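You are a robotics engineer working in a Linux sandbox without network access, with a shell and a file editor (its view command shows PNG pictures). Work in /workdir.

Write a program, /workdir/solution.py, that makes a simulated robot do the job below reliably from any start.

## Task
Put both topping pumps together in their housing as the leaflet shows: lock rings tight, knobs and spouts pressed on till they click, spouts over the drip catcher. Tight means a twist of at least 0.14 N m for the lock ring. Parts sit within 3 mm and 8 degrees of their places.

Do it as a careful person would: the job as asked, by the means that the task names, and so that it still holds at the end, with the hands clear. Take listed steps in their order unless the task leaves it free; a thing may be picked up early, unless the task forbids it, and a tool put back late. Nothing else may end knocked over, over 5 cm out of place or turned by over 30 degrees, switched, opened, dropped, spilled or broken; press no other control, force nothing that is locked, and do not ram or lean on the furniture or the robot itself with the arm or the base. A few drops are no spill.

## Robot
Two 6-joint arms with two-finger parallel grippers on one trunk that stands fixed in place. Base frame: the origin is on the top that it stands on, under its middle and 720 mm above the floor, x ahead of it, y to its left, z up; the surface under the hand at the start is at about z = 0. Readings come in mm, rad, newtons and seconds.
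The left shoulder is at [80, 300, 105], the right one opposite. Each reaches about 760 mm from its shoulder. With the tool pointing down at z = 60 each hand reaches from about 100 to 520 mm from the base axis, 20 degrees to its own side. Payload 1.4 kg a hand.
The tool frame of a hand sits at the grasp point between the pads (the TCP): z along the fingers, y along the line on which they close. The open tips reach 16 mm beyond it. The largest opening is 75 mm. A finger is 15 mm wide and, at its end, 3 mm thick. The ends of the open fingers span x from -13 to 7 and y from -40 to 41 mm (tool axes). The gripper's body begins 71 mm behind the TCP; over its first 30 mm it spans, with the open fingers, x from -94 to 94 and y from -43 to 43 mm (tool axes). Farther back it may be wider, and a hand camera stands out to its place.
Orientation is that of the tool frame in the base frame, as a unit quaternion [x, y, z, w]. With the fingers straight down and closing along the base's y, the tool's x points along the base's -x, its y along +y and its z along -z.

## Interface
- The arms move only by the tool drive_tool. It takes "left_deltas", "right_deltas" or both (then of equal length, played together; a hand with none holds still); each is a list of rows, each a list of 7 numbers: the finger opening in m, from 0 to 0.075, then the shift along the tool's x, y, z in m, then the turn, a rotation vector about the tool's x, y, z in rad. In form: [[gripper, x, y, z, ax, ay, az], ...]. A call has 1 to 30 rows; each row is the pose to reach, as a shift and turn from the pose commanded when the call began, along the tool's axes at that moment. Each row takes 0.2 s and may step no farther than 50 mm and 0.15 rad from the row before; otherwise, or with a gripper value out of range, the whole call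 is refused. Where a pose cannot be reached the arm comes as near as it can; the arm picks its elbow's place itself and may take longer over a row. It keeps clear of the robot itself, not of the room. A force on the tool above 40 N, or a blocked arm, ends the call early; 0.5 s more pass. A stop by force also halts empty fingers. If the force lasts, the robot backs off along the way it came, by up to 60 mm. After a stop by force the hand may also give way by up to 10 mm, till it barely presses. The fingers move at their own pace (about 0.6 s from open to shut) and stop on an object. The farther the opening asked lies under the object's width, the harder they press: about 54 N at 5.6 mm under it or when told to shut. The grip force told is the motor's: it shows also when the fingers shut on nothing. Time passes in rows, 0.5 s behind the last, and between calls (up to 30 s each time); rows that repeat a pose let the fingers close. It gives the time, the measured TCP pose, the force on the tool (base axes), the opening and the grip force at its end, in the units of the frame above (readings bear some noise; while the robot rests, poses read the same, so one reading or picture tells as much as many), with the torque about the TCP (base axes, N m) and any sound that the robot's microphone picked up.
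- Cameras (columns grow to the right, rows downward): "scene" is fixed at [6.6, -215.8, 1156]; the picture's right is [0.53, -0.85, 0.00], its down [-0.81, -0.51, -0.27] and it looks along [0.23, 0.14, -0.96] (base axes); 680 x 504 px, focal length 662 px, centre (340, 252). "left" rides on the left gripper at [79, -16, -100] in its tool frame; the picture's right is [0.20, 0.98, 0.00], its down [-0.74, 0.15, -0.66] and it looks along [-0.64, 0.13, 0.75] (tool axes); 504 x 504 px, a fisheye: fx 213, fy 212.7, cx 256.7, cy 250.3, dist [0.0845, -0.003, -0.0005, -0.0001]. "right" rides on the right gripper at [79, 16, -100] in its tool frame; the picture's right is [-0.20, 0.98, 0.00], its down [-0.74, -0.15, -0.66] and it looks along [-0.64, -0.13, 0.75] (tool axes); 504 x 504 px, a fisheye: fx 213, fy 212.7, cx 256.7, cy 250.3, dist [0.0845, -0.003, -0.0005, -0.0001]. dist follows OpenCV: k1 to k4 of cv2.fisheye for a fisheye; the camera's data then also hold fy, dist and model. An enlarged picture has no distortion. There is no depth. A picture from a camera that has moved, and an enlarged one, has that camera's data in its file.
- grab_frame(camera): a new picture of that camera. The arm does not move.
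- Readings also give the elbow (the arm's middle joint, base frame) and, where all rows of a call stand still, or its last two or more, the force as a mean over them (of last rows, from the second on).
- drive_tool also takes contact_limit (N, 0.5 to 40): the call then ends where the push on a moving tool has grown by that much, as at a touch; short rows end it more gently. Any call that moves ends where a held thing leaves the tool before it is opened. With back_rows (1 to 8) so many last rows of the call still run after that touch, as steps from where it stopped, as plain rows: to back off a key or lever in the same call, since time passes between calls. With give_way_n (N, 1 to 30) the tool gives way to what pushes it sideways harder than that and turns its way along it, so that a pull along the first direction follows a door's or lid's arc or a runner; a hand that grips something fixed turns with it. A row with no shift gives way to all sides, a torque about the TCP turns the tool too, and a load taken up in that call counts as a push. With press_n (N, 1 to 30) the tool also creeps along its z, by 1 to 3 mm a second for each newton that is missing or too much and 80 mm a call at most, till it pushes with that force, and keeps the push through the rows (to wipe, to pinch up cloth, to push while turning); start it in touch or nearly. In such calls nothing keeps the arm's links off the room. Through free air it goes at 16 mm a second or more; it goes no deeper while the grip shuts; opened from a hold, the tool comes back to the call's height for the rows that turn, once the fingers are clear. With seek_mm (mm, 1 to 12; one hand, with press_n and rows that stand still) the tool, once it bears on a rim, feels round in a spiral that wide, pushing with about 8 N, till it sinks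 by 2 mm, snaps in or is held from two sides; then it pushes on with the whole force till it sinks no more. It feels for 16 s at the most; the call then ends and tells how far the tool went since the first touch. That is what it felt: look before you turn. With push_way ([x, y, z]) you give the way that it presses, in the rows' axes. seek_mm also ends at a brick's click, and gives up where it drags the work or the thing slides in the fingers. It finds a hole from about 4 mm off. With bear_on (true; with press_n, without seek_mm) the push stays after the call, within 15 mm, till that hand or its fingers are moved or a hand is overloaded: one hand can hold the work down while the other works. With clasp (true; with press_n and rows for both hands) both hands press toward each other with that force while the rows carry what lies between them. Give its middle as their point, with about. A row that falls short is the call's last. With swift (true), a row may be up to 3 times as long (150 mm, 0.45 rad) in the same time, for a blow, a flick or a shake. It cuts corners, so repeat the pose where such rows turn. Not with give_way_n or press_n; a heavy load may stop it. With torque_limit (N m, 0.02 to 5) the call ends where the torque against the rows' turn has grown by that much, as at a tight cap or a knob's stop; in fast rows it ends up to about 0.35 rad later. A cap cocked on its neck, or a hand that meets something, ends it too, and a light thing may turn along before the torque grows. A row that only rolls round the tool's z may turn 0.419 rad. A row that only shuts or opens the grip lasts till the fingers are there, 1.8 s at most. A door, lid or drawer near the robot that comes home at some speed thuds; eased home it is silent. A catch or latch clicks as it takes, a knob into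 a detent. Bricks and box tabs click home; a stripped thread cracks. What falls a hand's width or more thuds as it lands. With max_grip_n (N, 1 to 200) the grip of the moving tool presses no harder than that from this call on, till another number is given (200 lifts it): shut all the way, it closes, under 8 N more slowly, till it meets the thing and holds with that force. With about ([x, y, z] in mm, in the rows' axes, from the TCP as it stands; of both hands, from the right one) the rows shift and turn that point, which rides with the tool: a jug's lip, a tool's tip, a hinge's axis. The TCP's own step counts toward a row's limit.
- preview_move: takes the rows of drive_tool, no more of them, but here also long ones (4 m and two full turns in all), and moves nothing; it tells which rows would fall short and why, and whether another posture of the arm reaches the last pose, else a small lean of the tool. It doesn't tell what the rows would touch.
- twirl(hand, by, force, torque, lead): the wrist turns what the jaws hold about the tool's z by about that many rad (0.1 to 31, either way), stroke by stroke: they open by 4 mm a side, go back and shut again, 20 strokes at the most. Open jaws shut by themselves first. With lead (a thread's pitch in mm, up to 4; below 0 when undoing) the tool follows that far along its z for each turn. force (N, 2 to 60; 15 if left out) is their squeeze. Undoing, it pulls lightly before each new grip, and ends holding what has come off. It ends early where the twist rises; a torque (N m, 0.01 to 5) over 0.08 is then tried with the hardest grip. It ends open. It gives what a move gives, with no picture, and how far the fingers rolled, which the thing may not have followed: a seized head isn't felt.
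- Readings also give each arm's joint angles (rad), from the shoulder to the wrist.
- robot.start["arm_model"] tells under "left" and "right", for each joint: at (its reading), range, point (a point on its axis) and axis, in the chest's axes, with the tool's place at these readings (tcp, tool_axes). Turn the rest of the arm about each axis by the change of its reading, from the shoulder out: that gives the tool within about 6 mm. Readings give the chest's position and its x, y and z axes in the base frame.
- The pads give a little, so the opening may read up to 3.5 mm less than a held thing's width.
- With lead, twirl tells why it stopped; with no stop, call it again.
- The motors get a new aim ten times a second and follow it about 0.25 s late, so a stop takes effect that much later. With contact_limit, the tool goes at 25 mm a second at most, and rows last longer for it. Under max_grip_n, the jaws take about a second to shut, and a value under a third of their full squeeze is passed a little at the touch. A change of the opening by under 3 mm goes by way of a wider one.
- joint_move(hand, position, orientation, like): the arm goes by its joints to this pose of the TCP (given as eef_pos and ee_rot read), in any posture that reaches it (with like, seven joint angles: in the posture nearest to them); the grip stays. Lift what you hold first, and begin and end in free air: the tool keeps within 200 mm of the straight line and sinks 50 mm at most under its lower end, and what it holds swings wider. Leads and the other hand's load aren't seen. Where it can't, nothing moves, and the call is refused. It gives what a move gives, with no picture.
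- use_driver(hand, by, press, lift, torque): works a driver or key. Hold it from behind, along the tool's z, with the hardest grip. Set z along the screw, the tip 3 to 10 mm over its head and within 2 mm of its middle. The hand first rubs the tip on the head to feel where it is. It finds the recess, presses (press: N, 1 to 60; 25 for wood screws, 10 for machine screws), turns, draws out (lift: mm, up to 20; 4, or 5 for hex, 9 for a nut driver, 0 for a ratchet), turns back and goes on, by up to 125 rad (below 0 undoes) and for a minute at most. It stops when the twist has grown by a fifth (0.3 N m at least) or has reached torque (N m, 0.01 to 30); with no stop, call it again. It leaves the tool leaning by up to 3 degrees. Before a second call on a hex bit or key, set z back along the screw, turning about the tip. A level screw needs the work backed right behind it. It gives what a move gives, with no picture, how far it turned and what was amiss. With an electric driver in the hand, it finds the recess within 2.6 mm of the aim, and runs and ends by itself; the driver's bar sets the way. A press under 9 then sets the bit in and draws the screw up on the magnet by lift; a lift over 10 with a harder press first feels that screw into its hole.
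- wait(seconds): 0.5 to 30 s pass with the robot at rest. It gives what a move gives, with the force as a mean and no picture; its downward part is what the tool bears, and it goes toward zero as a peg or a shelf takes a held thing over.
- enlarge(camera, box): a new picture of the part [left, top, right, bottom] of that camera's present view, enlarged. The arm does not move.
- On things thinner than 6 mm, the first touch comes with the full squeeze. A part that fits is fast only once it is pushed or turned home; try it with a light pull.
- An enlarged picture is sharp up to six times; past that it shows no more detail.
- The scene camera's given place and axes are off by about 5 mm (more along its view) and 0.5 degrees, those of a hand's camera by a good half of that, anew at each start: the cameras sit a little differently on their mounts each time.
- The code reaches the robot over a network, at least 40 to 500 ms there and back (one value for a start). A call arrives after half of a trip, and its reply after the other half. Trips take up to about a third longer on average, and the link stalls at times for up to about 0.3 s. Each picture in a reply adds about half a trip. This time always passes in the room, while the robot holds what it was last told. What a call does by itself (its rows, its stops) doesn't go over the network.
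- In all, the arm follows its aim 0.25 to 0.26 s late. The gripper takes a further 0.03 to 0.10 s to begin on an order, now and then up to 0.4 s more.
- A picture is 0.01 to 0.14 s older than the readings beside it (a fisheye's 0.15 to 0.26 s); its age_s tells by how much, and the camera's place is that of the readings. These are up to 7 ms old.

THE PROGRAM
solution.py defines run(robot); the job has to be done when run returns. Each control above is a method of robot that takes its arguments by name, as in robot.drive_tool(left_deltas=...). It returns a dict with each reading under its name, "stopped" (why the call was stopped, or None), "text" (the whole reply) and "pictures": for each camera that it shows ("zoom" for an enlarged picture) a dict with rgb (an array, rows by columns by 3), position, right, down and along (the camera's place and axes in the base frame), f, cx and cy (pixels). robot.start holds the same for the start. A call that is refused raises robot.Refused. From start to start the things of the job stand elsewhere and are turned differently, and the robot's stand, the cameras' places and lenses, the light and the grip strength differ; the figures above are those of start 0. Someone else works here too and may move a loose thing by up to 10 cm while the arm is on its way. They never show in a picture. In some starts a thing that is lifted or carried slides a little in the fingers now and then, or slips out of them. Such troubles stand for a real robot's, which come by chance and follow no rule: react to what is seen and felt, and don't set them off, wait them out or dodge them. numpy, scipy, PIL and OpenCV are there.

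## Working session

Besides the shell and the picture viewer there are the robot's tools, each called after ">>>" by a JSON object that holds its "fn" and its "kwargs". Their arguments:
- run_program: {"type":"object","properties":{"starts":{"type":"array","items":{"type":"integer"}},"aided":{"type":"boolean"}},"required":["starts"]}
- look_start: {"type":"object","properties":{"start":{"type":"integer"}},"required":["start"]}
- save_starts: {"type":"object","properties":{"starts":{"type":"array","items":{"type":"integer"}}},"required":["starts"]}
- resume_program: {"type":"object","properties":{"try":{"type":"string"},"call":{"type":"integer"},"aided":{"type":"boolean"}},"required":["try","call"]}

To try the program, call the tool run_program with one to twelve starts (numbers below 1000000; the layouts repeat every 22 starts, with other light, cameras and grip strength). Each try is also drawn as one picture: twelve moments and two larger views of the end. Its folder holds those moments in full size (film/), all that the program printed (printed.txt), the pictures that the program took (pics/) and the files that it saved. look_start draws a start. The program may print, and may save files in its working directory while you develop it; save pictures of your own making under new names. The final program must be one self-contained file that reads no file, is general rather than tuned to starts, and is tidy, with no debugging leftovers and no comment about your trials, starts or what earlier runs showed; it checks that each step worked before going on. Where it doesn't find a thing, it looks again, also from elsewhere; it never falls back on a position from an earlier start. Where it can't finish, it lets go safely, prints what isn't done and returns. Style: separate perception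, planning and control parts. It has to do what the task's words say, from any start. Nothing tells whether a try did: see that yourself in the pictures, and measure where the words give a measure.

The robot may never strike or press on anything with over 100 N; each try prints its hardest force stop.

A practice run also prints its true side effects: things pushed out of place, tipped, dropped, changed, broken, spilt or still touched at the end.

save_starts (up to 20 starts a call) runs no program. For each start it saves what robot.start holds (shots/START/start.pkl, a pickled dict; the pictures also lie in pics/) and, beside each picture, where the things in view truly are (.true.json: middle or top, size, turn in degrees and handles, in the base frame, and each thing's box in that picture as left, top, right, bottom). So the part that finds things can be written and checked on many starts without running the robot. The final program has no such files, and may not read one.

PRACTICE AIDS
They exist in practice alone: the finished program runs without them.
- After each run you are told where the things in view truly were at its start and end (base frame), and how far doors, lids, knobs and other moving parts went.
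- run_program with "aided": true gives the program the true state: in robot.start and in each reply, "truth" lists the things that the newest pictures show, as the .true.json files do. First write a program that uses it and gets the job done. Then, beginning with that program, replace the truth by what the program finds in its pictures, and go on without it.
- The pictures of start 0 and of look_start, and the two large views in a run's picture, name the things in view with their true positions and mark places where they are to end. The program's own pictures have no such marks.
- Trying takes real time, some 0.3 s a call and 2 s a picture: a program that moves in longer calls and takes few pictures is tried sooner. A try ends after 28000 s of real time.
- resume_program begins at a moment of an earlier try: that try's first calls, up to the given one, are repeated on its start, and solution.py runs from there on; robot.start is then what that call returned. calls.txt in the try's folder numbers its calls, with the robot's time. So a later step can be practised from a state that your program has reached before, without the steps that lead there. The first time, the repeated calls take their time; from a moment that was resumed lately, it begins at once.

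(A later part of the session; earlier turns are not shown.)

```bash
cd /workdir; cat src/4_task.py | sed -n 1,520p
```

```text
# ======================================================================================================
# TASK
# ======================================================================================================

ASIDE = [-1.5, 0.0, 1.0, 1.45, 0.0, 0.0]
SURVEY = [[-0.07, -0.01, 1.77, 1.16, -0.61, 1.78], [-1.15, -0.2, 1.86, 1.09, -0.43, 1.75],
          [-1.64, -0.44, 2.12, 1.41, -0.74, 1.26], [-1.6, -0.41, 1.96, 1.47, -0.25, 1.79],
          [0.75, -0.43, 1.84, 1.46, 0.02, 1.52], [0.36, 0.4, 1.13, 1.32, 0.33, -1.24],
          [0.82, -0.19, 1.81, 1.36, 0.46, -1.55], [-0.2, 0.09, 1.71, 1.18, 0.52, -1.74],
          [-1.03, -0.46, 1.92, 1.47, 0.22, -1.47]]
ASIDES = (0j, 0j, 1.8 + 0j, -0.9 + 1.6j, -0.9 - 1.6j, -3 + 0j, 1.5 + 2.6j, 1.5 - 2.6j)
CAUGHT = 4.5      # a part that stays this far over its aim has caught on something
IN_LINE = 6.5     # one that ends farther beside its aim has missed its hole
HEADROOM = 20.0   # a small part arrives this much higher, as it may have sunk in the fingers on the way


class Handler:
    """Looking, taking and letting go."""

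    def __init__(self, robot):
        self.rig = Rig(robot)
        self.world = World({hand: self.rig.mount(hand) for hand in HANDS})
        self.random = np.random.default_rng(1)

    @property
    def held(self):
        return next((thing for thing in self.world.things if thing.hand), None)

    def load(self, hand):
        return self.held if self.held and self.held.hand == hand else None

    def weight(self, hand):
        return HANDLING[self.held.kind].weight if self.load(hand) else 0.0

    def tool(self, hand):
        return self.world.cameras[hand].links(self.rig.joints(hand))[-1]

    def space(self, hand):
        return Space(self.world, hand, [self.rig.joints(OTHER[hand])])

    def joints_for(self, hand, tools):
        joints = self.world.cameras[hand].solve(tools)
        if (joint_room(hand, joints) < -0.02).any():
            raise Setback("the place is out of reach")
        return joints

    # ---- Moving

    def travel(self, hand, goal):
        """Goes to a posture round all that is in the way. Tells whether there was a way."""
        start, load = self.rig.joints(hand), self.load(hand)
        if abs(goal - start).max() < 0.02:
            return True
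        space, opening = self.space(hand), load.width if load else self.rig.opening[hand]
        path = space.path(start, goal, opening, load, self.random)
        if path is None:
            return False
        path = divided(path, 12)
        speeds = np.interp(space.clearance(path[1:], opening, load), [4, 15, space.FAR], [60, 100, 200 if load else 240])
        try:
            self.rig.move({hand: path[1:]}, speeds, self.weight(hand))
        except Setback:
            if not self.rig.slipped:
                self.turn_back(hand, path)
            raise
        return True

    def turn_back(self, hand, path):
        """Goes a little way back along a path on which something stopped the hand, and looks what is there."""
        spot, behind = self.tool(hand)[:3, 3], path[:max(1, self.progress(hand, path))][::-1]
        near = norm(tool_pose(hand, behind)[:, :3, 3] - spot, axis=1) < 50
        if load := self.load(hand):
            load.failed_grasps += (inv(load.in_hand),)
        self.rig.move({hand: behind[:1 + np.cumprod(near).sum()]}, 60, self.weight(hand))
        self.look(hand, spot)

    def progress(self, hand, joints):
        """Which of these postures the hand has."""
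        return norm(joints - self.rig.joints(hand), axis=1).argmin()

    def travel_to(self, hand, tool):
        """Travels to a tool pose, sending the other arm aside if it is in the way."""
        goal, other = self.joints_for(hand, tool), OTHER[hand]
        apart = least_gap(self.space(hand).balls(goal, FULL_OPENING, self.load(hand)),
                          self.space(other).balls(self.rig.joints(other), FULL_OPENING))
        if (apart > 20 or self.load(other)) and self.travel(hand, goal):
            return
        if not (self.travel(other, mirrored(other, ASIDE)) and self.travel(hand, goal)):
            if load := self.load(hand):
                load.failed_grasps += (inv(load.in_hand),)
            raise Setback("there is no clear way")

    def reach(self, hand, *tools, speed=80, free=True):
        """Goes through tool poses in straight lines."""
        line = [self.tool(hand)]
        for tool in tools:
            line += list(nudged(line[-1], np.outer(np.arange(1, 9) / 8, step_between(line[-1], tool))))
        self.rig.move({hand: self.joints_for(hand, np.array(line[1:]))}, speed, self.weight(hand), free)

    def back_off(self, hand, lifting=True):
        """Leaves along the fingers, or lifts a held part, as far as the arm can."""
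        tool, ways = self.tool(hand), np.linspace(0, STAND_OFF, 9)
        tools = shift(z=ways) @ tool if lifting and self.load(hand) else tool @ shift(z=-ways)
        joints = self.world.cameras[hand].solve(tools)
        joints = joints[:1 + np.cumprod(joint_room(hand, joints[1:]) > 0).sum()]
        gaps = self.space(hand).clearance(joints, self.rig.width(hand), self.load(hand))
        gaps = gaps[np.cumprod(gaps > min(0, gaps[0]) - 2) > 0]
        if farthest := np.argmax(gaps.clip(None, 12) + 0.1 * np.arange(len(gaps))):
            self.reach(hand, tools[farthest])

    # ---- Looking

    def view(self, camera, box=None):
        picture = self.rig.picture(camera, box)
        if camera == "scene":
            return self.world.add_view(camera, picture)
        opening = None if self.rig.opening[camera] < 15 else self.rig.width(camera)
        return self.world.add_view(camera, picture, self.rig.joints(camera), opening)

    def close_up(self, camera, point):
        """A list with an enlarged view of a point, if the camera has it in sight."""
        if camera == "scene":
            pose = camera_pose(self.rig.robot.start["pictures"][camera])
        else:
            pose = self.tool(camera) @ self.world.cameras[camera].mount
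        box = self.rig.box_around(camera, carry(inv(pose), point[None])[0], 270)
        return [self.view(camera, box)] if box else []

    def look(self, hand, point=None, closely=False):
        """Takes the hand's view and, of a point, enlarged views with the other cameras, and updates the world."""
        self.world.remember(keep=5)
        cameras = [] if point is None else ["scene", OTHER[hand], hand][:2 + closely]
        views = [view for camera in cameras for view in self.close_up(camera, point)] + [self.view(hand)]
        self.world.adjust()
        if part := self.held:
            tool = self.tool(part.hand)
            guesses = [(tool @ grip, gripped(tool, grip)) for grip in slips(tool, part.in_hand)]
            part.evidence = self.world.follow(part, views, guesses).sum()
            part.in_hand = inv(tool) @ part.pose
        if self.world.revise(views):
            self.world.adjust()
        return views

    def scan(self):
        """The scene camera's view of the table, in enlarged tiles."""
        picture = self.rig.robot.start["pictures"]["scene"]
        table = np.mgrid[-40:621:60, -800:641:60, 0:101:100].reshape(3, -1).T
        pixels = pixels_of(picture, carry(inv(camera_pose(picture)), table))
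        size = np.array(picture["rgb"].shape[1::-1])
        corners = [size * (x, y) for x in (0, 0.32, 0.64) for y in (0, 0.32, 0.64)]
        return [self.view("scene", np.r_[corner, corner + 0.36 * size].astype(int).tolist()) for corner in corners
                if (abs(pixels - corner - 0.18 * size) < 0.16 * size).all(1).any()]

    def survey(self):
        """Finds the things and calibrates the arms, from postures above everything on the table."""
        world, rig = self.world, self.rig
        rig.move({hand: [np.r_[rig.joints(hand)[0], 0.1, 1.1, 1.45, 0, rig.joints(hand)[5]], mirrored(hand, ASIDE)]
                  for hand in HANDS}, 200)
        world.discover(self.scan())
        world.adjust()
        for posture in SURVEY:
            rig.move({hand: [mirrored(hand, posture)] for hand in HANDS}, 220)
            for hand in HANDS:
                self.view(hand)
            world.adjust()
            world.discover(world.views, [kind for kind, shape in SHAPES.items() if shape.flat])
        for _ in range(2):
            for view in world.views:
                world.register(view)
            world.adjust(4)
            for thing in list(world.things):
                world.forget(thing)
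            world.discover(world.views)
            world.adjust(4)

    def inspect(self, point):
        """Looks at a point with a free hand, from a new side."""
        postures, free = {hand: self.rig.joints(hand) for hand in HANDS}, [hand for hand in HANDS if not self.load(hand)]
        for hand, goal in plan_looks(self.world, postures, free, point, self.random):
            if self.travel(hand, goal):
                return self.look(hand, point, closely=True)
        return []

    def search(self, kind, hints):
        """Looks for a missing thing: where there are hints first, then all over the table. Tells whether it was found."""
        grid = np.mgrid[80:541:230, -690:571:210, 10:11].reshape(3, -1).T
        points, known = [*hints, *hints, None, *self.random.permutation(grid), None], len(self.world.all(kind))
        while points and len(self.world.all(kind)) == known:
            point = points.pop(0)
            if self.scan() if point is None else self.inspect(point):
                self.world.discover([view for view in self.world.views if view.number >= self.world.last_loss])
                fresh = [spot for spot in self.world.hints(kind) if all(norm(spot - hint) > 70 for hint in hints)]
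                hints, points = hints + fresh[:1], fresh[:1] * 2 + points
        return len(self.world.all(kind)) > known

    def post_watcher(self, hand, tools, point, anew=False):
        """Sets the other hand where it sees a point and leaves room for this one's tool poses."""
        other = OTHER[hand]
        postures = [self.rig.joints(hand), *self.joints_for(hand, np.array(tools))]
        choices = plan_watch(self.world, other, self.rig.joints(other), postures, point, self.random, anew)
        any(self.travel(other, goal) for goal in [*choices, mirrored(other, ASIDE)])

    # ---- Taking and letting go

    def approach(self, move):
        """Brings the open fingers round a part, by sight."""
        part, hand, planned = move.part, move.hand, move.take
        part.failed_takes += (planned,)   # until it has worked
        self.rig.opening[hand] = Space(self.world, hand).roomiest_opening(planned, move.grasp["width"])
        self.travel_to(hand, planned @ shift(z=-STAND_OFF))
        needed = 0.4 if len(part.shape.marks) < 3 else 0.9
        unseen = all(support_for(part, self.look(hand, point, closely=True)) < needed for point in (None, part.middle))
        if unseen and not (part.fitted or part.hand):
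            if all(support_for(part, self.inspect(part.middle)) < needed for _ in range(2)):
                self.world.forget(part)
                self.search(part.kind, [part.middle])
            raise Setback(f"the {part.kind} wasn't seen where it had been")
        for nearness in (2, 4, 5):
            if not close_to(move.take, planned, 7, 0.15):
                part.failed_takes = part.failed_takes[:-1]
                raise Setback(f"the {part.kind} doesn't lie as planned")
            self.reach(hand, move.take @ shift(z=0.8 * (inv(move.take) @ self.tool(hand))[Z, 3]), move.take)
            if not close_to(self.tool(hand), move.take, 6, 0.1):
                break
            self.look(hand)
            if close_to(self.tool(hand), move.take, nearness, 0.025 * nearness):
                return
        self.back_off(hand)
        self.disturbed(part, hand)
        raise Setback(f"the fingers didn't get round the {part.kind}")

    def disturbed(self, part, hand):
        """Looks anew for a part that the fingers may have pushed."""
        self.world.remember()
        self.world.loosen(part, spread=part.belief and ADRIFT)
        self.look(hand, part.middle)

    def take(self, move):
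        part, hand, width = move.part, move.hand, move.grasp["width"]
        self.approach(move)
        self.world.remember()
        opening = self.rig.opening[hand]
        if not max(0.4, width - 5) < self.rig.grip(hand, HANDLING[part.kind].squeeze) < width + 5.5:
            self.rig.open(hand, opening)
            self.back_off(hand)
            self.disturbed(part, hand)
            raise Setback(f"the fingers missed the {part.kind}")
        if giver := part.hand:
            self.rig.open(giver, opening_for(self.rig.width(giver) + 8))
        self.world.loosen(part)
        part.failed_takes = ()
        amiss = to_step(inv(self.tool(hand)) @ move.take) * [1, 0, 1, 0, 1, 0]   # the pads set the rest right
        part.hand, part.in_hand, part.width = hand, to_pose(amiss) @ inv(move.grasp["pose"]), self.rig.width(hand)
        if giver:
            self.reach(giver, self.tool(giver) @ shift(z=-STAND_OFF))
        elif part.lift and not self.rig.clicked:
            x, y, z = way_out(part)
            part.origins = (Place(shift(x, y) @ part.pose, cost=15),) if part.lift == LIFT else part.origins
            self.reach(hand, *shift(x, y, [0, z]) @ self.tool(hand))
            part.lift = LIFT

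    def let_go(self, part):
        hand = part.hand
        self.world.remember()
        self.rig.relax(hand)
        part.pose, part.hand = self.tool(hand) @ part.in_hand, None
        self.rig.open(hand, Space(self.world, hand).roomiest_opening(self.tool(hand), part.width + 1))
        self.world.loosen(part)

    def look_at_load(self, move):
        """Looks at the held part over its place; at a slender one from other sides too, till it is seen.

        If the opening has changed since the grip, it has moved and must be seen clearly."""
        part, hand, evidence = move.part, move.hand, 0.0
        moved = abs(self.rig.width(hand) - part.width) > 0.3
        for attempt in range(3):
            if attempt:
                self.post_watcher(hand, [move.give, self.tool(hand)], move.place.mouth, anew=True)
            self.look(hand, move.place.mouth, closely=part.shape.radius < 60)
            evidence += part.evidence
            if evidence > (1.2 if moved else 0.3) or not (HANDLING[part.kind].slender and move.place.base):
                return
        if moved:
            part.failed_grasps += 2 * (inv(part.in_hand),)
            self.back_off(hand)
            raise Setback(f"the {part.kind} isn't seen in the fingers")

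    def align(self, move, height):
        """Brings the held part, by sight, right over its place."""
        part, hand = move.part, move.hand
        for _ in range(4):
            self.look_at_load(move)
            _, room = Space(self.world, hand).clearances(self.joints_for(hand, move.give[None]), part.width)
            if room < -9 or not close_to(inv(part.in_hand), move.grasp["pose"], 6, 0.15):
                raise Setback(f"the {part.kind} slid in the fingers")
            wanted = shift(z=height) @ move.give
            if close_to(part.pose, wanted @ part.in_hand, 3.5, 0.05):
                return
            if not close_to(self.tool(hand), wanted, 25 + HEADROOM / 2, 0.3):
                raise Setback("the place has moved")
            self.reach(hand, wanted)

    def height(self, move):
        """How far the held part is over its place."""
        return self.tool(move.hand)[Z, 3] - move.give[Z, 3]

    def lower(self, move, height, depth, aside=0j, feel=False):
        """Lowers the held part between two heights over its place. Gives how far it fell short."""
        hand, gate = move.hand, max(depth, height - 20)
        self.align(move, height)
        self.reach(hand, *shift(aside.real, aside.imag, [height, gate]) @ move.give, speed=25, free=False)
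        if feel and self.height(move) > gate + CAUGHT:
            self.rig.seek(hand, -self.tool(hand)[Z, :3])
            aside = complex(*(self.tool(hand) - move.give)[:2, 3])
        if gate > depth and self.height(move) < gate + CAUGHT:
            self.reach(hand, shift(aside.real, aside.imag, depth) @ move.give, speed=50, free=False)
        return self.height(move) - depth

    def withdraw(self, move, height):
        self.reach(move.hand, shift(z=height - self.height(move)) @ self.tool(move.hand))

    def insert(self, move, height, depth, feel_from=len(ASIDES), caught=CAUGHT, play=np.inf):
        """Lowers the held part into or onto something. Where it catches, it is tried a little aside and watched
        from elsewhere, and from a given attempt on it feels round for the hole."""
        bias = 0j
        for attempt, aside in enumerate(ASIDES):
            sank = self.lower(move, height, depth, bias + aside, feel=attempt >= feel_from) < caught
            beside = complex(*((self.tool(move.hand) - move.give) @ move.part.in_hand)[:2, 3])
            if self.rig.clicked or sank and abs(beside) < play:
                return
            if sank:   # down the rim's outer side, so the hole is the other way
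                bias = 0.5 * bias - 2.5 * beside / abs(beside)
            self.withdraw(move, height)
            if attempt % 3 == 2:
                self.post_watcher(move.hand, [move.give, self.tool(move.hand)], move.place.mouth, anew=True)
        move.part.failed_grasps += (inv(move.part.in_hand),)
        raise Setback("it didn't go in")

    def set_down(self, move):
        self.travel_to(move.hand, shift(z=move.place.rise) @ move.give)
        if move.place.base:
            self.insert(move, move.place.rise, -1.5, feel_from=0, caught=8, play=IN_LINE + 2)
        elif self.lower(move, move.place.rise, -1.5) > 16:
            self.back_off(move.hand)
            move.part.stopovers = ()
            raise Setback("something is in the way")
        self.let_go(move.part)
        self.back_off(move.hand)
        self.look(move.hand, move.part.middle)

    def touch_up(self, part, place, spread, daring):
        """Slides or swivels a part where it stands. The soft arm aims beyond by as much as friction holds it back."""
        if not (move := plan_touch_up(self.world, part, place, daring)):
            raise Setback("no grasp was found")
        self.post_watcher(move.hand, [move.take, move.give], part.middle)
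        self.take(move)
        aim = move.give
        try:
            for _ in range(7):
                self.rig.move({move.hand: self.joints_for(move.hand, aim[None])}, 25, free=False)
                aim = nudged(aim, step_between(self.tool(move.hand), move.give))
                if close_to(self.tool(move.hand), move.give, 5, 0.05):
                    break
        finally:
            self.let_go(part)
            self.world.loosen(part, spread=spread)
        self.back_off(move.hand)
        self.look(move.hand, part.middle)

    def hand_over(self, move):
        self.travel_to(move.hand, move.give)
        self.look(move.hand, move.place.pose[:3, 3])
        self.take(replace(move, hand=OTHER[move.hand], grasp=move.place.next_grasp, start_turn=np.eye(4)))


@dataclass
class Step:
    """One step of the leaflet."""
    kind: str
    base: str            # the kind of thing that the part goes into or onto
    seat: tuple          # its place there; x is mirrored for the left pump
    stops: tuple         # heights above that place at which it is lined up
    drop: float = 0.0    # the height at which it is let go
    sides: tuple = (-1, 1)
    clicks: bool = False
    feel_from: int = len(ASIDES)   # the first attempt that feels round; a long part would swivel in the fingers
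    play: float = 5.0    # how far aside of its place it may be seen


STEPS = [
    Step("jar", "housing", (51.7, 33, 12), (80,)),
    BODIES := Step("body", "jar", (0, 16, 14), (98, 18), feel_from=1),
    Step("ball", "body", (0, 0, 2), (126,), drop=120),
    Step("spring", "body", (0, 0, 8), (116,), drop=84, feel_from=5),
    Step("plunger", "body", (0, 0, 78), (46,), feel_from=4, play=14),
    Step("ring", "body", (0, 0, 108), (63, 14), play=10),
    Step("brown knob", "plunger", (0, 0, 74), (18,), sides=(-1,), clicks=True, feel_from=2),
    Step("red knob", "plunger", (0, 0, 74), (18,), sides=(1,), clicks=True, feel_from=2),
    SPOUTS := Step("spout", "body", (0, -54.3, 91.4), (19,), clicks=True, feel_from=0),
    CATCHER := Step("catcher", "housing", (0, -67.8, 9), (14,), sides=(0,)),
]
# The parts that go into the housing with a corner leading: that corner, and its way in legs.
# Each point: how far it is beyond its place along x, y and z, and how steeply the part dips toward it along x and y.
LEAD_INS = {
    "jar": ((0, 55), [[(-6, -6, 77, 0, 0.13), (-6, -6, 63, 0, 0.13)], [(-6, 5, 62, 0, 0.13), (-6, 5, 59, 0, 0)],
                      [(-3, 2, 45, 0, 0), (4, 0, 36, 0, 0), (4, 0, 13, 0, 0)], [(0, 0, -1.5, 0, 0)]]),
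    "catcher": ((90, 26), [[(-6, -5.5, 10, 0.04, 0.14), (-6, -5.5, 1, 0.04, 0.14)],
                           [(8, 7, 1, 0.04, 0.14), (7, 6, 0, 0.04, 0), (6, 4, -1, 0, -0.02), (0, 0, -1.5, 0, 0)]]),
}
THREAD = 4 * PI   # a ring turns this far till it is tight
TWIST = 0.2       # N m: it is tight when it withstands this twice in a row, each time with a fresh grip


class Assembly(Handler):
    """The leaflet's steps."""
    PATIENCE = 14   # setbacks for each part; for all together five times as many

    def __init__(self, robot):
        super().__init__(robot)
        self.fitted = {}   # (kind, side) -> the part
        self.setbacks = 0
        self.done = set()  # (kind, side) of those that are also tight, clicked home and turned right

    def open_sides(self, step):
        return [side for side in step.sides if (step.kind, side) not in self.fitted]

    def place(self, step, side):
        base = self.fitted.get((step.base, side)) or self.world.all(step.base)[0]
        x, y, z = step.seat
        return Place(shift(side * x, y, z + step.drop), step.stops[0] - step.drop, base)

    def assemble(self):
        self.survey()
        for kind, hints in [(kind, self.world.hints(kind)) for kind in self.world.missing()]:
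            if kind in self.world.missing():
                self.search(kind, hints)
        self.persist("housing", self.set_housing)
        for count, step in enumerate(STEPS + [SPOUTS], 1):   # the catcher passes the spouts, so they are checked again
            while any(map(self.open_sides, STEPS[:count])):
                self.persist(step.kind, self.make_move)
            for side in step.sides:
                if finish := {"ring": self.tighten, "spout": self.point_spout}.get(step.kind):
                    self.persist(step.kind, finish, step, side)
                self.done.add((step.kind, side))

    def persist(self, kind, action, *subject):
        """Repeats an action, with ever less berth, until it tells that it is through."""
        spent, upset = 0, False
        while spent < (self.PATIENCE if self.setbacks < 5 * self.PATIENCE or kind == "hands" else 0):
            try:
                if upset:
                    self.recover()
                if action(*subject, daring=min(spent // 2, 3)):
                    return
                spent, upset = spent + 0.5, False
            except Setback as setback:
                print(f"{kind}: {setback}")
                spent, upset, self.setbacks = spent + 1, True, self.setbacks + 1
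        raise Setback(f"too many setbacks with the {kind}")

    def set_housing(self, daring):
        """Draws the housing a little way if its tray reaches under an arm's foot. Tells whether the tray is free."""
        if not (self.world.all("housing") or self.search("housing", self.world.hints("housing"))):
            raise Setback("it wasn't found")
        housing = self.world.all("housing")[0]
        gap, way = away_from_feet(carry(self.seat(CATCHER, 0), SHAPES["catcher"].hull))
        if not (free := gap >= 9 or daring > 0):
            housing.lift = 0.0
            self.touch_up(housing, Place(shift(*(17 - gap) * way + 3 * UP) @ housing.pose, 0.0), None, daring)
        return free

    def make_move(self, daring):
        """Brings a part of the first open step to its place, or nearer to it. Tells whether it is there."""
        step = next(filter(self.open_sides, STEPS))
        if self.held and self.held.kind != step.kind:
            self.put_aside(daring)
        for kind in (step.base, step.kind):
            if not [thing for thing in self.world.all(kind) if kind == step.base or not thing.fitted]:
                if not self.search(kind, self.world.hints(kind)):
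                    raise Setback(f"the {kind} wasn't found")
        parts = [self.held] if self.held else [part for part in self.world.all(step.kind) if not part.fitted]
        places = {self.place(step, side): side for side in self.open_sides(step)}
        for part, place in product(parts, places):
            if step.clicks and self.rig.clicked and norm((part.pose - place.pose)[:3, 3]) < 20:   # home at a later touch
                self.leave_fitted(step, part, place, places[place], part.hand)
                return True
        self.rig.clicked = False
        move = plan_move(self.world, parts, list(places), self.random)
        if not move:
            self.inspect(parts[self.random.integers(len(parts))].middle)
            raise Setback("no grasp was found")
        taking = [] if self.held else [move.take @ shift(z=-STAND_OFF), move.take]
        self.post_watcher(move.hand, [*taking, move.give, shift(z=move.place.rise) @ move.give], move.place.mouth)
        if not self.held:
            self.take(move)
        if self.rig.clicked:
            return False
        if move.place in places:
            self.put_in(step, move, places[move.place])
        elif move.place.next_grasp is None:
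            self.set_down(move)
        else:
            self.hand_over(move)
        return move.place in places

    def put_in(self, step, move, side):
        part, hand = move.part, move.hand
        arrivals = shift(z=move.place.rise + np.array([0, HEADROOM * (part.shape.radius < 60)])) @ move.give
        costs = Space(self.world, hand).rate([arrivals], np.full(2, part.width))
        self.travel_to(hand, arrivals[np.argmin(costs - [0, 0.8])])
        try:
            {"jar": self.slip_in, "catcher": self.slip_in, "ring": self.thread_on}.get(step.kind, self.push_in)(step, move)
        except Setback:
            self.check_seat(BODIES, side, self.look(hand, move.place.mouth))
            raise
        self.leave_fitted(step, part, move.place, side, hand)

    def leave_fitted(self, step, part, place, side, hand):
```

```bash
cd /workdir; cat src/4_task.py | sed -n 520,770p; cat src/3_control.py
```

```text
    def leave_fitted(self, step, part, place, side, hand):
        """Lets go of a part in its place, and looks whether it sits there."""
        if part.hand:
            self.let_go(part)
        part.fitted, part.lift = True, 0.0 if step.clicks or step.kind == "ring" else place.rise
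        self.fitted[step.kind, side], self.rig.clicked = part, False
        self.world.forget(part)
        self.reckon_fitted()
        if hand:
            self.back_off(hand)
        views = self.look(hand, place.mouth) if hand else self.inspect(place.mouth)
        for checked in {step.kind: step, BODIES.kind: BODIES}.values():
            self.check_seat(checked, side, views)

    def reckon_fitted(self):
        """All that is in the housing may have shifted a little; what has just gone in is expected at its seat."""
        self.world.loosen(self.world.all("housing")[0])
        for step in STEPS:
            for side in set(step.sides) - set(self.open_sides(step)):
                part, seat = self.fitted[step.kind, side], self.seat(step, side)
                if part not in self.world.things:
                    part.pose = seat
                    self.world.admit(part)
                elif step.kind in ("jar", "body"):
                    part.pose = rigid((levelling(part.pose[:3, Z]) @ part.pose)[:3, :3], [*part.pose[:2, 3], seat[Z, 3]])
                self.world.loosen(part, spread=SEATED)

    def push_in(self, step, move):
        stops = [stop - step.drop for stop in step.stops]
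        for height, depth in zip(stops, stops[1:] + [0 if step.drop or step.clicks else -1.5]):
            self.insert(move, height, depth, step.feel_from, play=IN_LINE if step.clicks else np.inf)
        if step.clicks:
            self.press_home(move)

    def slip_in(self, step, move):
        """Lowers a part with one corner leading, and lets the housing's walls guide it."""
        hand, place, space = move.hand, move.place, Space(self.world, move.hand)
        corner, legs = LEAD_INS[step.kind]
        choices = [((x, y), share) for x in (-1, 1) for y in (-1, 1) for share in (1, 0.6, 0.35)
                   if x * place.offset[X, 3] >= 0]

        def tools(leg, signs, share):
            x, y, z, dip_x, dip_y = (np.array(leg) * [*signs, 1, *signs]).T
            pivot = place.pose @ shift(*np.multiply(corner, signs))
            return pivot @ shift(x, y, z) @ turn(X, -share * dip_y) @ turn(Y, share * dip_x) @ inv(pivot) @ move.give

        def ease(choice):
            """Where there is room, a steep dip is best; where there is none, whatever comes nearest."""
            joints = space.model.solve(tools(np.minimum(legs[0] + legs[1], [3, 3, 100, 1, 1]), *choice))
            if not (room := joint_room(hand, joints).min()) > 0:
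                return -1
            room = min(room, (space.clearances(joints, move.part.width) + np.c_[[8, 3]]).min() / 150)
            return room + choice[1] * (room > 0)

        for choice in sorted(choices, key=ease, reverse=True)[:2] * 2:
            self.align(move, place.rise)
            if ease(choice) < -0.02:
                continue
            for leg in legs:
                way = tools(leg, *choice)
                self.reach(hand, *way, speed=30, free=False)
                if self.tool(hand)[Z, 3] > way[-1, Z, 3] + CAUGHT + (place.rise - leg[-1][Z]) / 40:
                    break
            else:
                return
            self.withdraw(move, place.rise)
        move.part.failed_grasps += (inv(move.part.in_hand),)
        raise Setback("it didn't go in")

    def thread_on(self, step, move):
        """Brings a ring over the rod and onto the neck. Once there it takes the thread and must not rise again."""
        plunger = min(self.world.all("plunger"), key=lambda thing: norm(thing.middle - move.place.mouth))
        self.insert(replace(move, place=Place(shift(z=66), base=plunger)), 26, -19, feel_from=2)
        self.lower(move, step.stops[1], -1.5, feel=True)

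    def press_home(self, move):
        """Presses the held part down, ever harder and rocking it, while it is seen to be in line, till it clicks."""
        part, hand = move.part, move.hand
        for force, rocking in ((5, 0), (9, 0), (9, 0.06), (14, 0.06), (20, 0), (0, 0)):
            if self.rig.clicked:
                return
            if force != 5:
                self.look(hand, move.place.mouth)
            in_line = shift(z=self.height(move)) @ move.give @ part.in_hand
            if not close_to(self.tool(hand) @ part.in_hand, in_line, IN_LINE, 0.2):
                break
            if not force:
                self.let_go(part)   # it stays where it is, for a new grip
                self.world.loosen(part, spread=ADRIFT)
                part.lift = move.place.rise
                break
            sides = round_about((0, 0, 0), 8)
            tilts = np.array([*(sides @ turn(X, rocking) @ inv(sides)), np.eye(4)])
            joints = self.world.cameras[hand].solve(in_line @ tilts @ inv(part.in_hand))
            joints = joints[joint_room(hand, joints) > -0.02]
            if not len(joints) or self.rig.push(hand, joints, force):
                break
        self.rig.relax(hand)
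        if not self.rig.clicked:
            part.failed_grasps += (inv(part.in_hand),)
            self.back_off(hand)
            raise Setback("it didn't click")

    def seat(self, step, side):
        return shift(z=-step.drop) @ self.place(step, side).pose

    def check_seat(self, step, side, views):
        """Looks whether a part sits where it should. If it is twice seen elsewhere, it counts as loose again."""
        if not (part := self.fitted.get((step.kind, side))):
            return
        for needed in (1.0, 2.0):
            pose = self.world.astray(part, self.seat(step, side), step.play, views, needed)
            if pose is None:
                return
            if needed < 2:
                views = views + self.inspect(pose[:3, 3])
        nearby = norm((pose - self.seat(step, side))[:3, 3]) < 12 + 0.9 * part.shape.radius and lean(pose) < 0.5
        if part.lift or not nearby:
            del self.fitted[step.kind, side]
            part.fitted, part.lift = False, part.lift if nearby else LIFT
            self.world.loosen(part, pose, nearby and ADRIFT)
            for (kind, its_side), rider in self.fitted.items():
                if step is BODIES and its_side == side and kind != "jar":
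                    self.world.forget(rider)
            raise Setback(f"the {part.kind} doesn't sit in its place")

    def point_spout(self, step, side, daring):
        """Looks where a spout points, and swivels it if that isn't straight over the tray."""
        spout, place = self.fitted["spout", side], replace(self.place(step, side), rise=0.0)
        self.world.remember()
        self.world.loosen(spout, spread=SWIVELLING)
        views = []
        while len(views) < 12 and (new_views := self.inspect(spout.middle)):
            views += new_views
            guesses = [(spout.pose @ turn(Z, yaw), near_to(place.pose, SWIVELLING)) for yaw in (0, 0.5, -0.5, 1, -1)]
            if self.world.follow(spout, views, guesses)[-2:].sum() > 1.2 - 0.25 * daring:   # the marks at the nozzle
                break
        else:
            raise Setback("the spout wasn't seen well")
        if abs(step_between(spout.pose, place.pose)[3 + Z]) < 0.075 + 0.015 * daring:
            return True
        self.touch_up(spout, place, SWIVELLING, daring)
        return False

    def tighten(self, _, side, daring):
        """Screws a ring on, stroke by stroke, till a fresh grip can't turn it any more."""
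        ring = self.fitted["ring", side]
        if not (stroke := plan_stroke(self.world, ring, daring)):
            raise Setback("there is no room to turn it")
        hand, arc, entry = stroke
        self.post_watcher(hand, ring.pose @ arc[::4], ring.middle)
        self.rig.opening[hand] = opening_for(RING_WIDTH)
        self.travel_to(hand, ring.pose @ arc[entry] @ shift(z=-STAND_OFF))
        self.look(hand)
        halfway = shift(z=105 + (self.fitted["body", side].pose - ring.pose)[Z, 3]) @ ring.pose
        self.reach(hand, halfway @ arc[entry])
        joints, proofs, resisted = self.joints_for(hand, halfway @ arc), 0, ring.screwed > 0
        self.world.remember()
        self.world.loosen(ring, halfway, SCREWED)
        for _ in range(24):
            spinning = ring.screwed > 1.4 * THREAD   # then it lies on the neck without having taken the thread
            turned, resisted = self.stroke(hand, joints, TWIST, short=resisted, feel=spinning)
            ring.screwed = ring.screwed * (resisted or not spinning) + turned
            proofs = proofs + 1 if resisted and turned < 0.7 else 0
            if proofs == 2:
                if ring.screwed > 0.7 * THREAD:
                    break
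                ring.screwed, proofs = max(0, ring.screwed - self.stroke(hand, joints[::-1], 1.0)[0]), 0   # cocked
        self.swing(hand, joints, entry)
        self.back_off(hand)
        if proofs < 2:
            raise Setback("it didn't get tight")
        return True

    def swing(self, hand, joints, goal):
        """Takes the open hand along an arc of postures to one of them."""
        now = self.progress(hand, joints)
        self.rig.move({hand: joints[np.linspace(now, goal, abs(now - goal) + 1).round().astype(int)]}, 240)

    def stroke(self, hand, joints, twist, short=False, feel=False):
        """Turns a ring along an arc of postures. Gives how far the hand went, and whether the ring withstood the twist.

        A short stroke ends before fingers that slip on a tight ring could roll off it."""
        self.swing(hand, joints, 0)
        way, width = joints[:6] if short else joints, self.rig.grip(hand, 200)
        stopped = strained = False
        if abs(width - RING_WIDTH) < 6:
            if feel:
                self.rig.seek(hand, -self.tool(hand)[Z, :3])
            at_rest = self.rig.torque(hand)[Z]
            stopped = self.rig.follow({hand: way + joint_give(hand, way, -3 * UP)}, 180, rest=1, torque_limit=twist)
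            strained = self.rig.torque(hand)[Z] - at_rest > 1.4 * twist or self.rig.width(hand) < width - 0.9
        empty = abs(self.rig.width(hand) - RING_WIDTH) > 6
        self.rig.relax(hand)
        self.rig.open(hand, opening_for(RING_WIDTH))
        if empty or stopped and "torque" not in stopped:
            raise Setback("the fingers missed it" if empty else stopped)
        return self.progress(hand, joints) * ARC_STEP, bool(stopped or strained)

    def recover(self):
        """Gets the hands clear after a setback."""
        for hand in HANDS:
            for lifting in (True, False):
                self.check_load()
                if Space(self.world, hand).clearance(self.rig.joints(hand)[None], self.rig.width(hand))[0] < 8:
                    with suppress(Setback):
                        self.back_off(hand, lifting)
        self.check_load()

    def check_load(self):
        """Looks for the held part if it has slipped out of the fingers."""
        part = self.held
        if part and (self.rig.slipped or self.rig.width(part.hand) < 0.4 * part.width):
            hand, part.hand, self.rig.slipped = part.hand, None, False
            self.world.forget(part)
            self.rig.open(hand, opening_for(part.width))
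            self.back_off(hand)
            self.search(part.kind, [self.tool(hand)[:3, 3] * [1, 1, 0.1]])

    def put_aside(self, daring):
        if not (move := plan_set_down(self.world, self.held, self.random, 2 * daring, as_held=daring > 1)):
            raise Setback("there is no room to set it down")
        self.set_down(move)

    def clear_hands(self, daring):
        """Sets down what is held and takes both hands away."""
        if self.held:
            self.put_aside(daring)
        return all([self.travel(hand, mirrored(hand, ASIDE)) for hand in HANDS * 2][2:])


def run(robot):
    job = Assembly(robot)
    for stage in (job.assemble, lambda: job.persist("hands", job.clear_hands)):
        try:
            job.recover()
            stage()
        except Setback as setback:
            print(f"Stopped: {setback}.")
    undone = [("left ", "", "right ")[side + 1] + step.kind for step in STEPS for side in step.sides
              if (step.kind, side) not in job.done]
    print("Not done: " + ", ".join(undone) if undone else "Both pumps are put together.")




# ======================================================================================================
# CONTROL
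# ======================================================================================================

class Setback(Exception):
    """A step didn't go as planned; it can be planned anew."""


class Rig:
    """The calls to the robot, in joint angles as they are read."""

    def __init__(self, robot):
        self.robot, self.reading = robot, robot.start
        self.aim = {hand: self.joints(hand) for hand in HANDS}   # what the motors were last told
        self.lag = {hand: np.zeros(6) for hand in HANDS}         # how far a loaded arm stays behind that
        self.opening = dict.fromkeys(HANDS, FULL_OPENING)
        self.slipped = False                                     # a part has left the fingers since the last grip
        self.clicked = False                                     # one has clicked home since the last was fitted

    def joints(self, hand):
        return mirrored(hand, np.delete(self.reading[f"{hand}_joint angles"], 2) - [0, 0, 0, 0, PI / 2, 0])

    def width(self, hand):
        return self.reading[f"{hand}_width"]

    def torque(self, hand):
        return self.reading[f"{hand}_ft_torque"]

    def mount(self, hand):
        return inv(tool_pose(hand, self.joints(hand))) @ camera_pose(self.robot.start["pictures"][hand])

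    def picture(self, camera, box=None):
        reply = self.robot.enlarge(camera=camera, box=box) if box else self.robot.grab_frame(camera=camera)
        return reply["pictures"]["zoom" if box else camera]

    def box_around(self, camera, point, size):
        """The part of a camera's view that shows so many mm around a point in its axes, or None."""
        picture = self.robot.start["pictures"][camera]
        if not in_picture(picture, point, 8):
            return None
        for half in range(126, 41, -2):
            centre = pixels_of(picture, point).clip(half, np.array(picture["rgb"].shape[1::-1]) - half)
            rays = rays_of(picture, centre + half * np.array([(-1, -1), (-1, 1), (1, -1), (1, 1)]))
            if np.ptp(rays[:, :2] / rays[:, 2:], axis=0).max() * point[Z] < size:
                break
        return np.r_[centre - half, centre + half].astype(int).tolist()

    def drive(self, rows, **options):
        """Takes the hands through rows of joint angles. Gives why they were stopped, or None."""
        for at in range(0, len(next(iter(rows.values()))), 30):
            for hand, joints in rows.items():
                steps = to_step(inv(tool_pose(hand, self.aim[hand])) @ tool_pose(hand, joints[at:at + 30]))
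                openings = np.full(len(steps), self.opening[hand])
                options[f"{hand}_deltas"] = np.c_[openings / 1000, steps[:, :3] / 1000, steps[:, 3:]].tolist()
            try:
                self.reading = self.robot.drive_tool(**options)
            except self.robot.Refused as refusal:
                raise Setback(f"a move was refused: {refusal}") from refusal
            stopped = self.reading["stopped"]
            self.clicked |= any(sound in str(self.reading.get("heard")) for sound in ("snap", "click"))
            self.slipped |= "left the tool" in str(stopped)
            for hand, joints in rows.items():
                goal, short = joints[at:at + 30][-1], f"{hand} hand out of reach" in self.reading["text"]
                if short and not close_to(*tool_pose(hand, np.array([goal, self.joints(hand)])), 7, 0.06):
                    stopped = stopped or "the arm fell short"
                self.aim[hand] = self.joints(hand) if stopped else goal
            if stopped:
                return stopped
        return None

    def follow(self, paths, speed, rest=0, **options):
        """Drives along paths of joint angles at so many mm a second on each leg, then rests for some rows."""
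        timed = {}
        for hand, path in paths.items():
            fine = divided(np.vstack([self.aim[hand], path]), 10)
            tools = tool_pose(hand, fine)
            steps = to_step(inv(tools[:-1]) @ tools[1:])
            lengths = np.maximum(norm(steps[:, :3], axis=1), 340 * norm(steps[:, 3:], axis=1))
            timed[hand] = fine, np.r_[0, np.cumsum(lengths.reshape(-1, 10) / np.reshape(speed, (-1, 1)) + 1e-9)]
        count = int(max(times[-1] for _, times in timed.values()) / 0.2) + 2
        share = np.r_[np.arange(0.5, count - 1), count - 1, [count - 1] * rest] / (count - 1)
        return self.drive({hand: np.array([np.interp(share * times[-1], times, angles) for angles in fine.T]).T
                           for hand, (fine, times) in timed.items()}, **options)

    def move(self, paths, speed, weight=0.0, free=True):
        """Moves along paths, making up for a load's weight. Unless free, the hand may end in touch."""
        lift = {hand: joint_give(hand, np.array(path), weight * UP) for hand, path in paths.items()}
        stopped = self.follow({hand: path + lift[hand] + self.lag[hand] for hand, path in paths.items()}, speed, rest=1)
        if stopped:
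            raise Setback(stopped)
        for hand in paths if free else ():
            behind = self.aim[hand] - lift[hand][-1] - self.joints(hand)
            if weight:
                self.lag[hand] += 0.7 * (behind.clip(-0.06, 0.06) - self.lag[hand])
            else:
                self.aim[hand] = self.aim[hand] - 0.7 * behind

    def push(self, hand, joints, force, speed=40, **options):
        """Aims so that the hand, standing at these joint angles, presses straight down with this force."""
        return self.follow({hand: joints + joint_give(hand, joints, -force * UP)}, speed, rest=2, **options)

    def seek(self, hand, down):
        """Feels round for a hole under the held part; down is given in the tool's axes."""
        if not self.drive({hand: self.aim[hand][None]}, press_n=5, seek_mm=5, push_way=down.tolist()):
            self.aim[hand] = self.joints(hand)
            self.push(hand, self.aim[hand], 6, speed=6, contact_limit=0.5)   # only a stop tells where the aim is
        self.lag[hand] = np.zeros(6)

    def grip(self, hand, squeeze):
        self.opening[hand], self.slipped = 0.0, False
        self.drive({hand: self.aim[hand][None]}, max_grip_n=squeeze)
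        return self.width(hand)

    def relax(self, hand):
        """Stops pressing, so that the hand won't spring when it lets go."""
        self.lag[hand] = np.zeros(6)
        self.follow({hand: self.joints(hand)}, 80)

    def open(self, hand, opening):
        """Opens the fingers, but only as far as they go without pressing on anything."""
        self.opening[hand], self.lag[hand] = float(opening), np.zeros(6)
        self.drive({hand: self.aim[hand][None]})
        if self.width(hand) < opening - 5:
            self.opening[hand] = max(self.width(hand) - 3.5, 0.0)
            self.drive({hand: self.aim[hand][None]})
```

```bash
cd /workdir; sed -n '/^class Thing/,$p' src/0_models.py; python3 st_seek.py 033 032 031 2>&1 | tail -50
```

```text
class Thing:
    kind: str
    pose: np.ndarray
    since: int = 0               # the first picture that shows it where it is now
    belief: tuple = None         # (pose, spread): what is known of its place without pictures
    fitted: bool = False         # it has been put into the housing
    hand: str = None             # the hand that holds it
    in_hand: np.ndarray = None   # its pose in that hand's tool frame
    width: float = 0.0           # between the fingers that hold it
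    evidence: float = 0.0        # how many of its marks the last look showed in that hand
    lift: float = LIFT           # how far it must rise to come free
    screwed: float = 0.0         # how far a ring has been turned on
    failed_takes: tuple = ()     # the tool poses at which the fingers didn't get hold of it
    failed_grasps: tuple = ()    # those, in its own frame, with which it didn't go into its place
    stopovers: tuple = ()        # the places where it is planned to get a new grip
    origins: tuple = ()          # those where it has lain, to put it back if nothing else works

    @property
    def shape(self):
        return SHAPES[self.kind]

    @property
    def middle(self):
        return self.pose[:3, :3] @ self.shape.middle + self.pose[:3, 3]


032_start184 w17.0 tilt 77 cmd [ -0.2  -0.7 -20.5] low [  0.4  -0.9 -16. ] seek [ 3.  -0.7 -4.4] 6s SNAP
032_start187 w17.0 tilt 59 cmd [ -0.3   0.3 -20.4] low [  2.3   1.1 -12.3] seek [-6.1 -0.3 -8.2] 13s SNAP
032_start187 w17.0 tilt 92 cmd [ -0.6   0.  -19.2] low [  0.4  -0.1 -10.1] seek [-2.5 -2.6 -9.3] 11s SNAP
032_start191 w17.0 tilt 62 cmd [ -0.4   0.6 -18.8] low [ 0.6 -0.5 -9.6] seek [-4.6 -2.  -4.6] 18s fail
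032_start191 w17.0 tilt 63 cmd [  0.2   0.3 -18.2] low [ 1.   0.7 -8.4] seek [ -5.8  -0.2 -10. ] 14s SNAP
032_start191 w12.0 tilt 88 cmd [ -0.5   0.5 -19.9] low [ -0.    0.1 -12.7] seek [ 0.3 -0.7 -7.9] 4s SNAP
032_start192 w17.0 tilt 92 cmd [ -1.   -0.1 -20.1] low [  0.2   0.2 -10.9] seek [ 0.8  0.  -8.7] 7s SNAP
032_start192 w10.8 tilt 52 cmd [ -0.8   1.1 -17.6] low [ -0.8   2.  -12.5] seek [ 1.7  1.  -5.8] 7s SNAP
032_start199 w17.0 tilt 62 cmd [ -0.4   0.5 -19.7] low [  1.5   1.  -10.4] seek [-2.5  0.4 -8.8] 4s SNAP
032_start199 w10.8 tilt 38 cmd [ -0.   -0.1 -20.3] low [  3.2   1.  -10.7] seek [ 3.1  1.7 -9.6] 7s fail
032_start199 w10.8 tilt 40 cmd [ -0.9   0.3 -18.4] low [ 2.2  0.9 -7.3] seek [ 4.5  0.  -9.3] 7s fail
032_start199 w10.8 tilt 39 cmd [  0.4   0.2 -20.1] low [ 3.8  1.6 -9.5] seek [ 3.8 -0.9 -9.2] 6s fail
032_start199 w10.8 tilt 39 cmd [  0.6  -0.8 -20.1] low [ 3.6 -1.3 -9.6] seek [ 3.8 -0.8 -8.7] 8s fail
032_start199 w10.8 tilt 39 cmd [ -0.8   0.5 -18.7] low [ 3.1  1.8 -7.6] seek [ 4.1 -1.  -9.6] 7s fail
032_start199 w10.8 tilt 39 cmd [ -0.4   0.1 -18.3] low [ 2.7 -0.  -6. ] seek [ 1.9  8.7 -9.4] 11s fail
032_start199 w10.8 tilt 40 cmd [ -1.5   0.4 -18.9] low [ 2.3  0.8 -7.2] seek [ 4.  -1.7 -9.2] 4s fail
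032_start199 w10.8 tilt 39 cmd [  0.1   0.2 -19.6] low [ 3.5  0.6 -8.9] seek [ 4.1 -1.5 -9.3] 8s fail
032_start215 w17.0 tilt 63 cmd [ -1.9  -0.6 -19. ] low [ -1.5   0.4 -12.3] seek [-4.7 -0.5 -8.6] 18s SNAP
032_start232 w15.8 tilt 59 cmd [ -1.9  -0.1 -18.3] low [ 0.1 -0.4 -7.5] seek [-4.1  1.1 -8.1] 8s SNAP
033_start201 w12.0 tilt 19 cmd [  0.6  -0.7 -17. ] low [ 1.6 -0.1 -4.8] seek [-2.1 -0.  -2.6] 17s fail
033_start203 w17.0 tilt 76 cmd [ -0.   -0.5 -19.7] low [  0.1   0.4 -13.3] seek [ 1.1 -0.1 -7.6] 5s SNAP
033_start209 w17.0 tilt 61 cmd [ -0.7  -0.3 -20.6] low [  1.   -0.6 -11.8] seek [-1.3  0.7 -7.9] 4s SNAP
033_start213 w17.0 tilt 52 cmd [ -0.9   1.3 -18.8] low [-1.8  2.1 -9. ] seek [ 0.1 -0.4 -8.8] 3s SNAP
033_start213 w17.0 tilt 63 cmd [ -0.3  -0.1 -18.9] low [ -1.1   0.7 -11.2] seek [-0.1  0.8 -7. ] 4s SNAP
033_start218 w12.0 tilt 89 cmd [ -0.    0.3 -19.1] low [  0.4   1.5 -11.9] seek [-1.2 -0.1 -8.1] 4s SNAP
033_start221 w17.0 tilt 62 cmd [ -0.4  -0.1 -19.2] low [-0.4 -1.6 -9.4] seek [-0.8  0.7 -8.4] 3s SNAP
033_start237 w17.0 tilt 54 cmd [  1.1  -0.  -19.2] low [  1.9  -0.4 -10. ] seek [-1.3  1.  -7.9] 4s SNAP
033_start237 w12.0 tilt 33 cmd [  2.   -0.1 -20.7] low [  1.7   0.6 -10.2] seek [ 8.1  1.2 -3.5] 17s fail
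033_start237 w11.0 tilt 45 cmd [  1.   -0.6 -18. ] low [ 0.3 -0.6 -8. ] seek [10.3  2.6 -7. ] 11s fail
```

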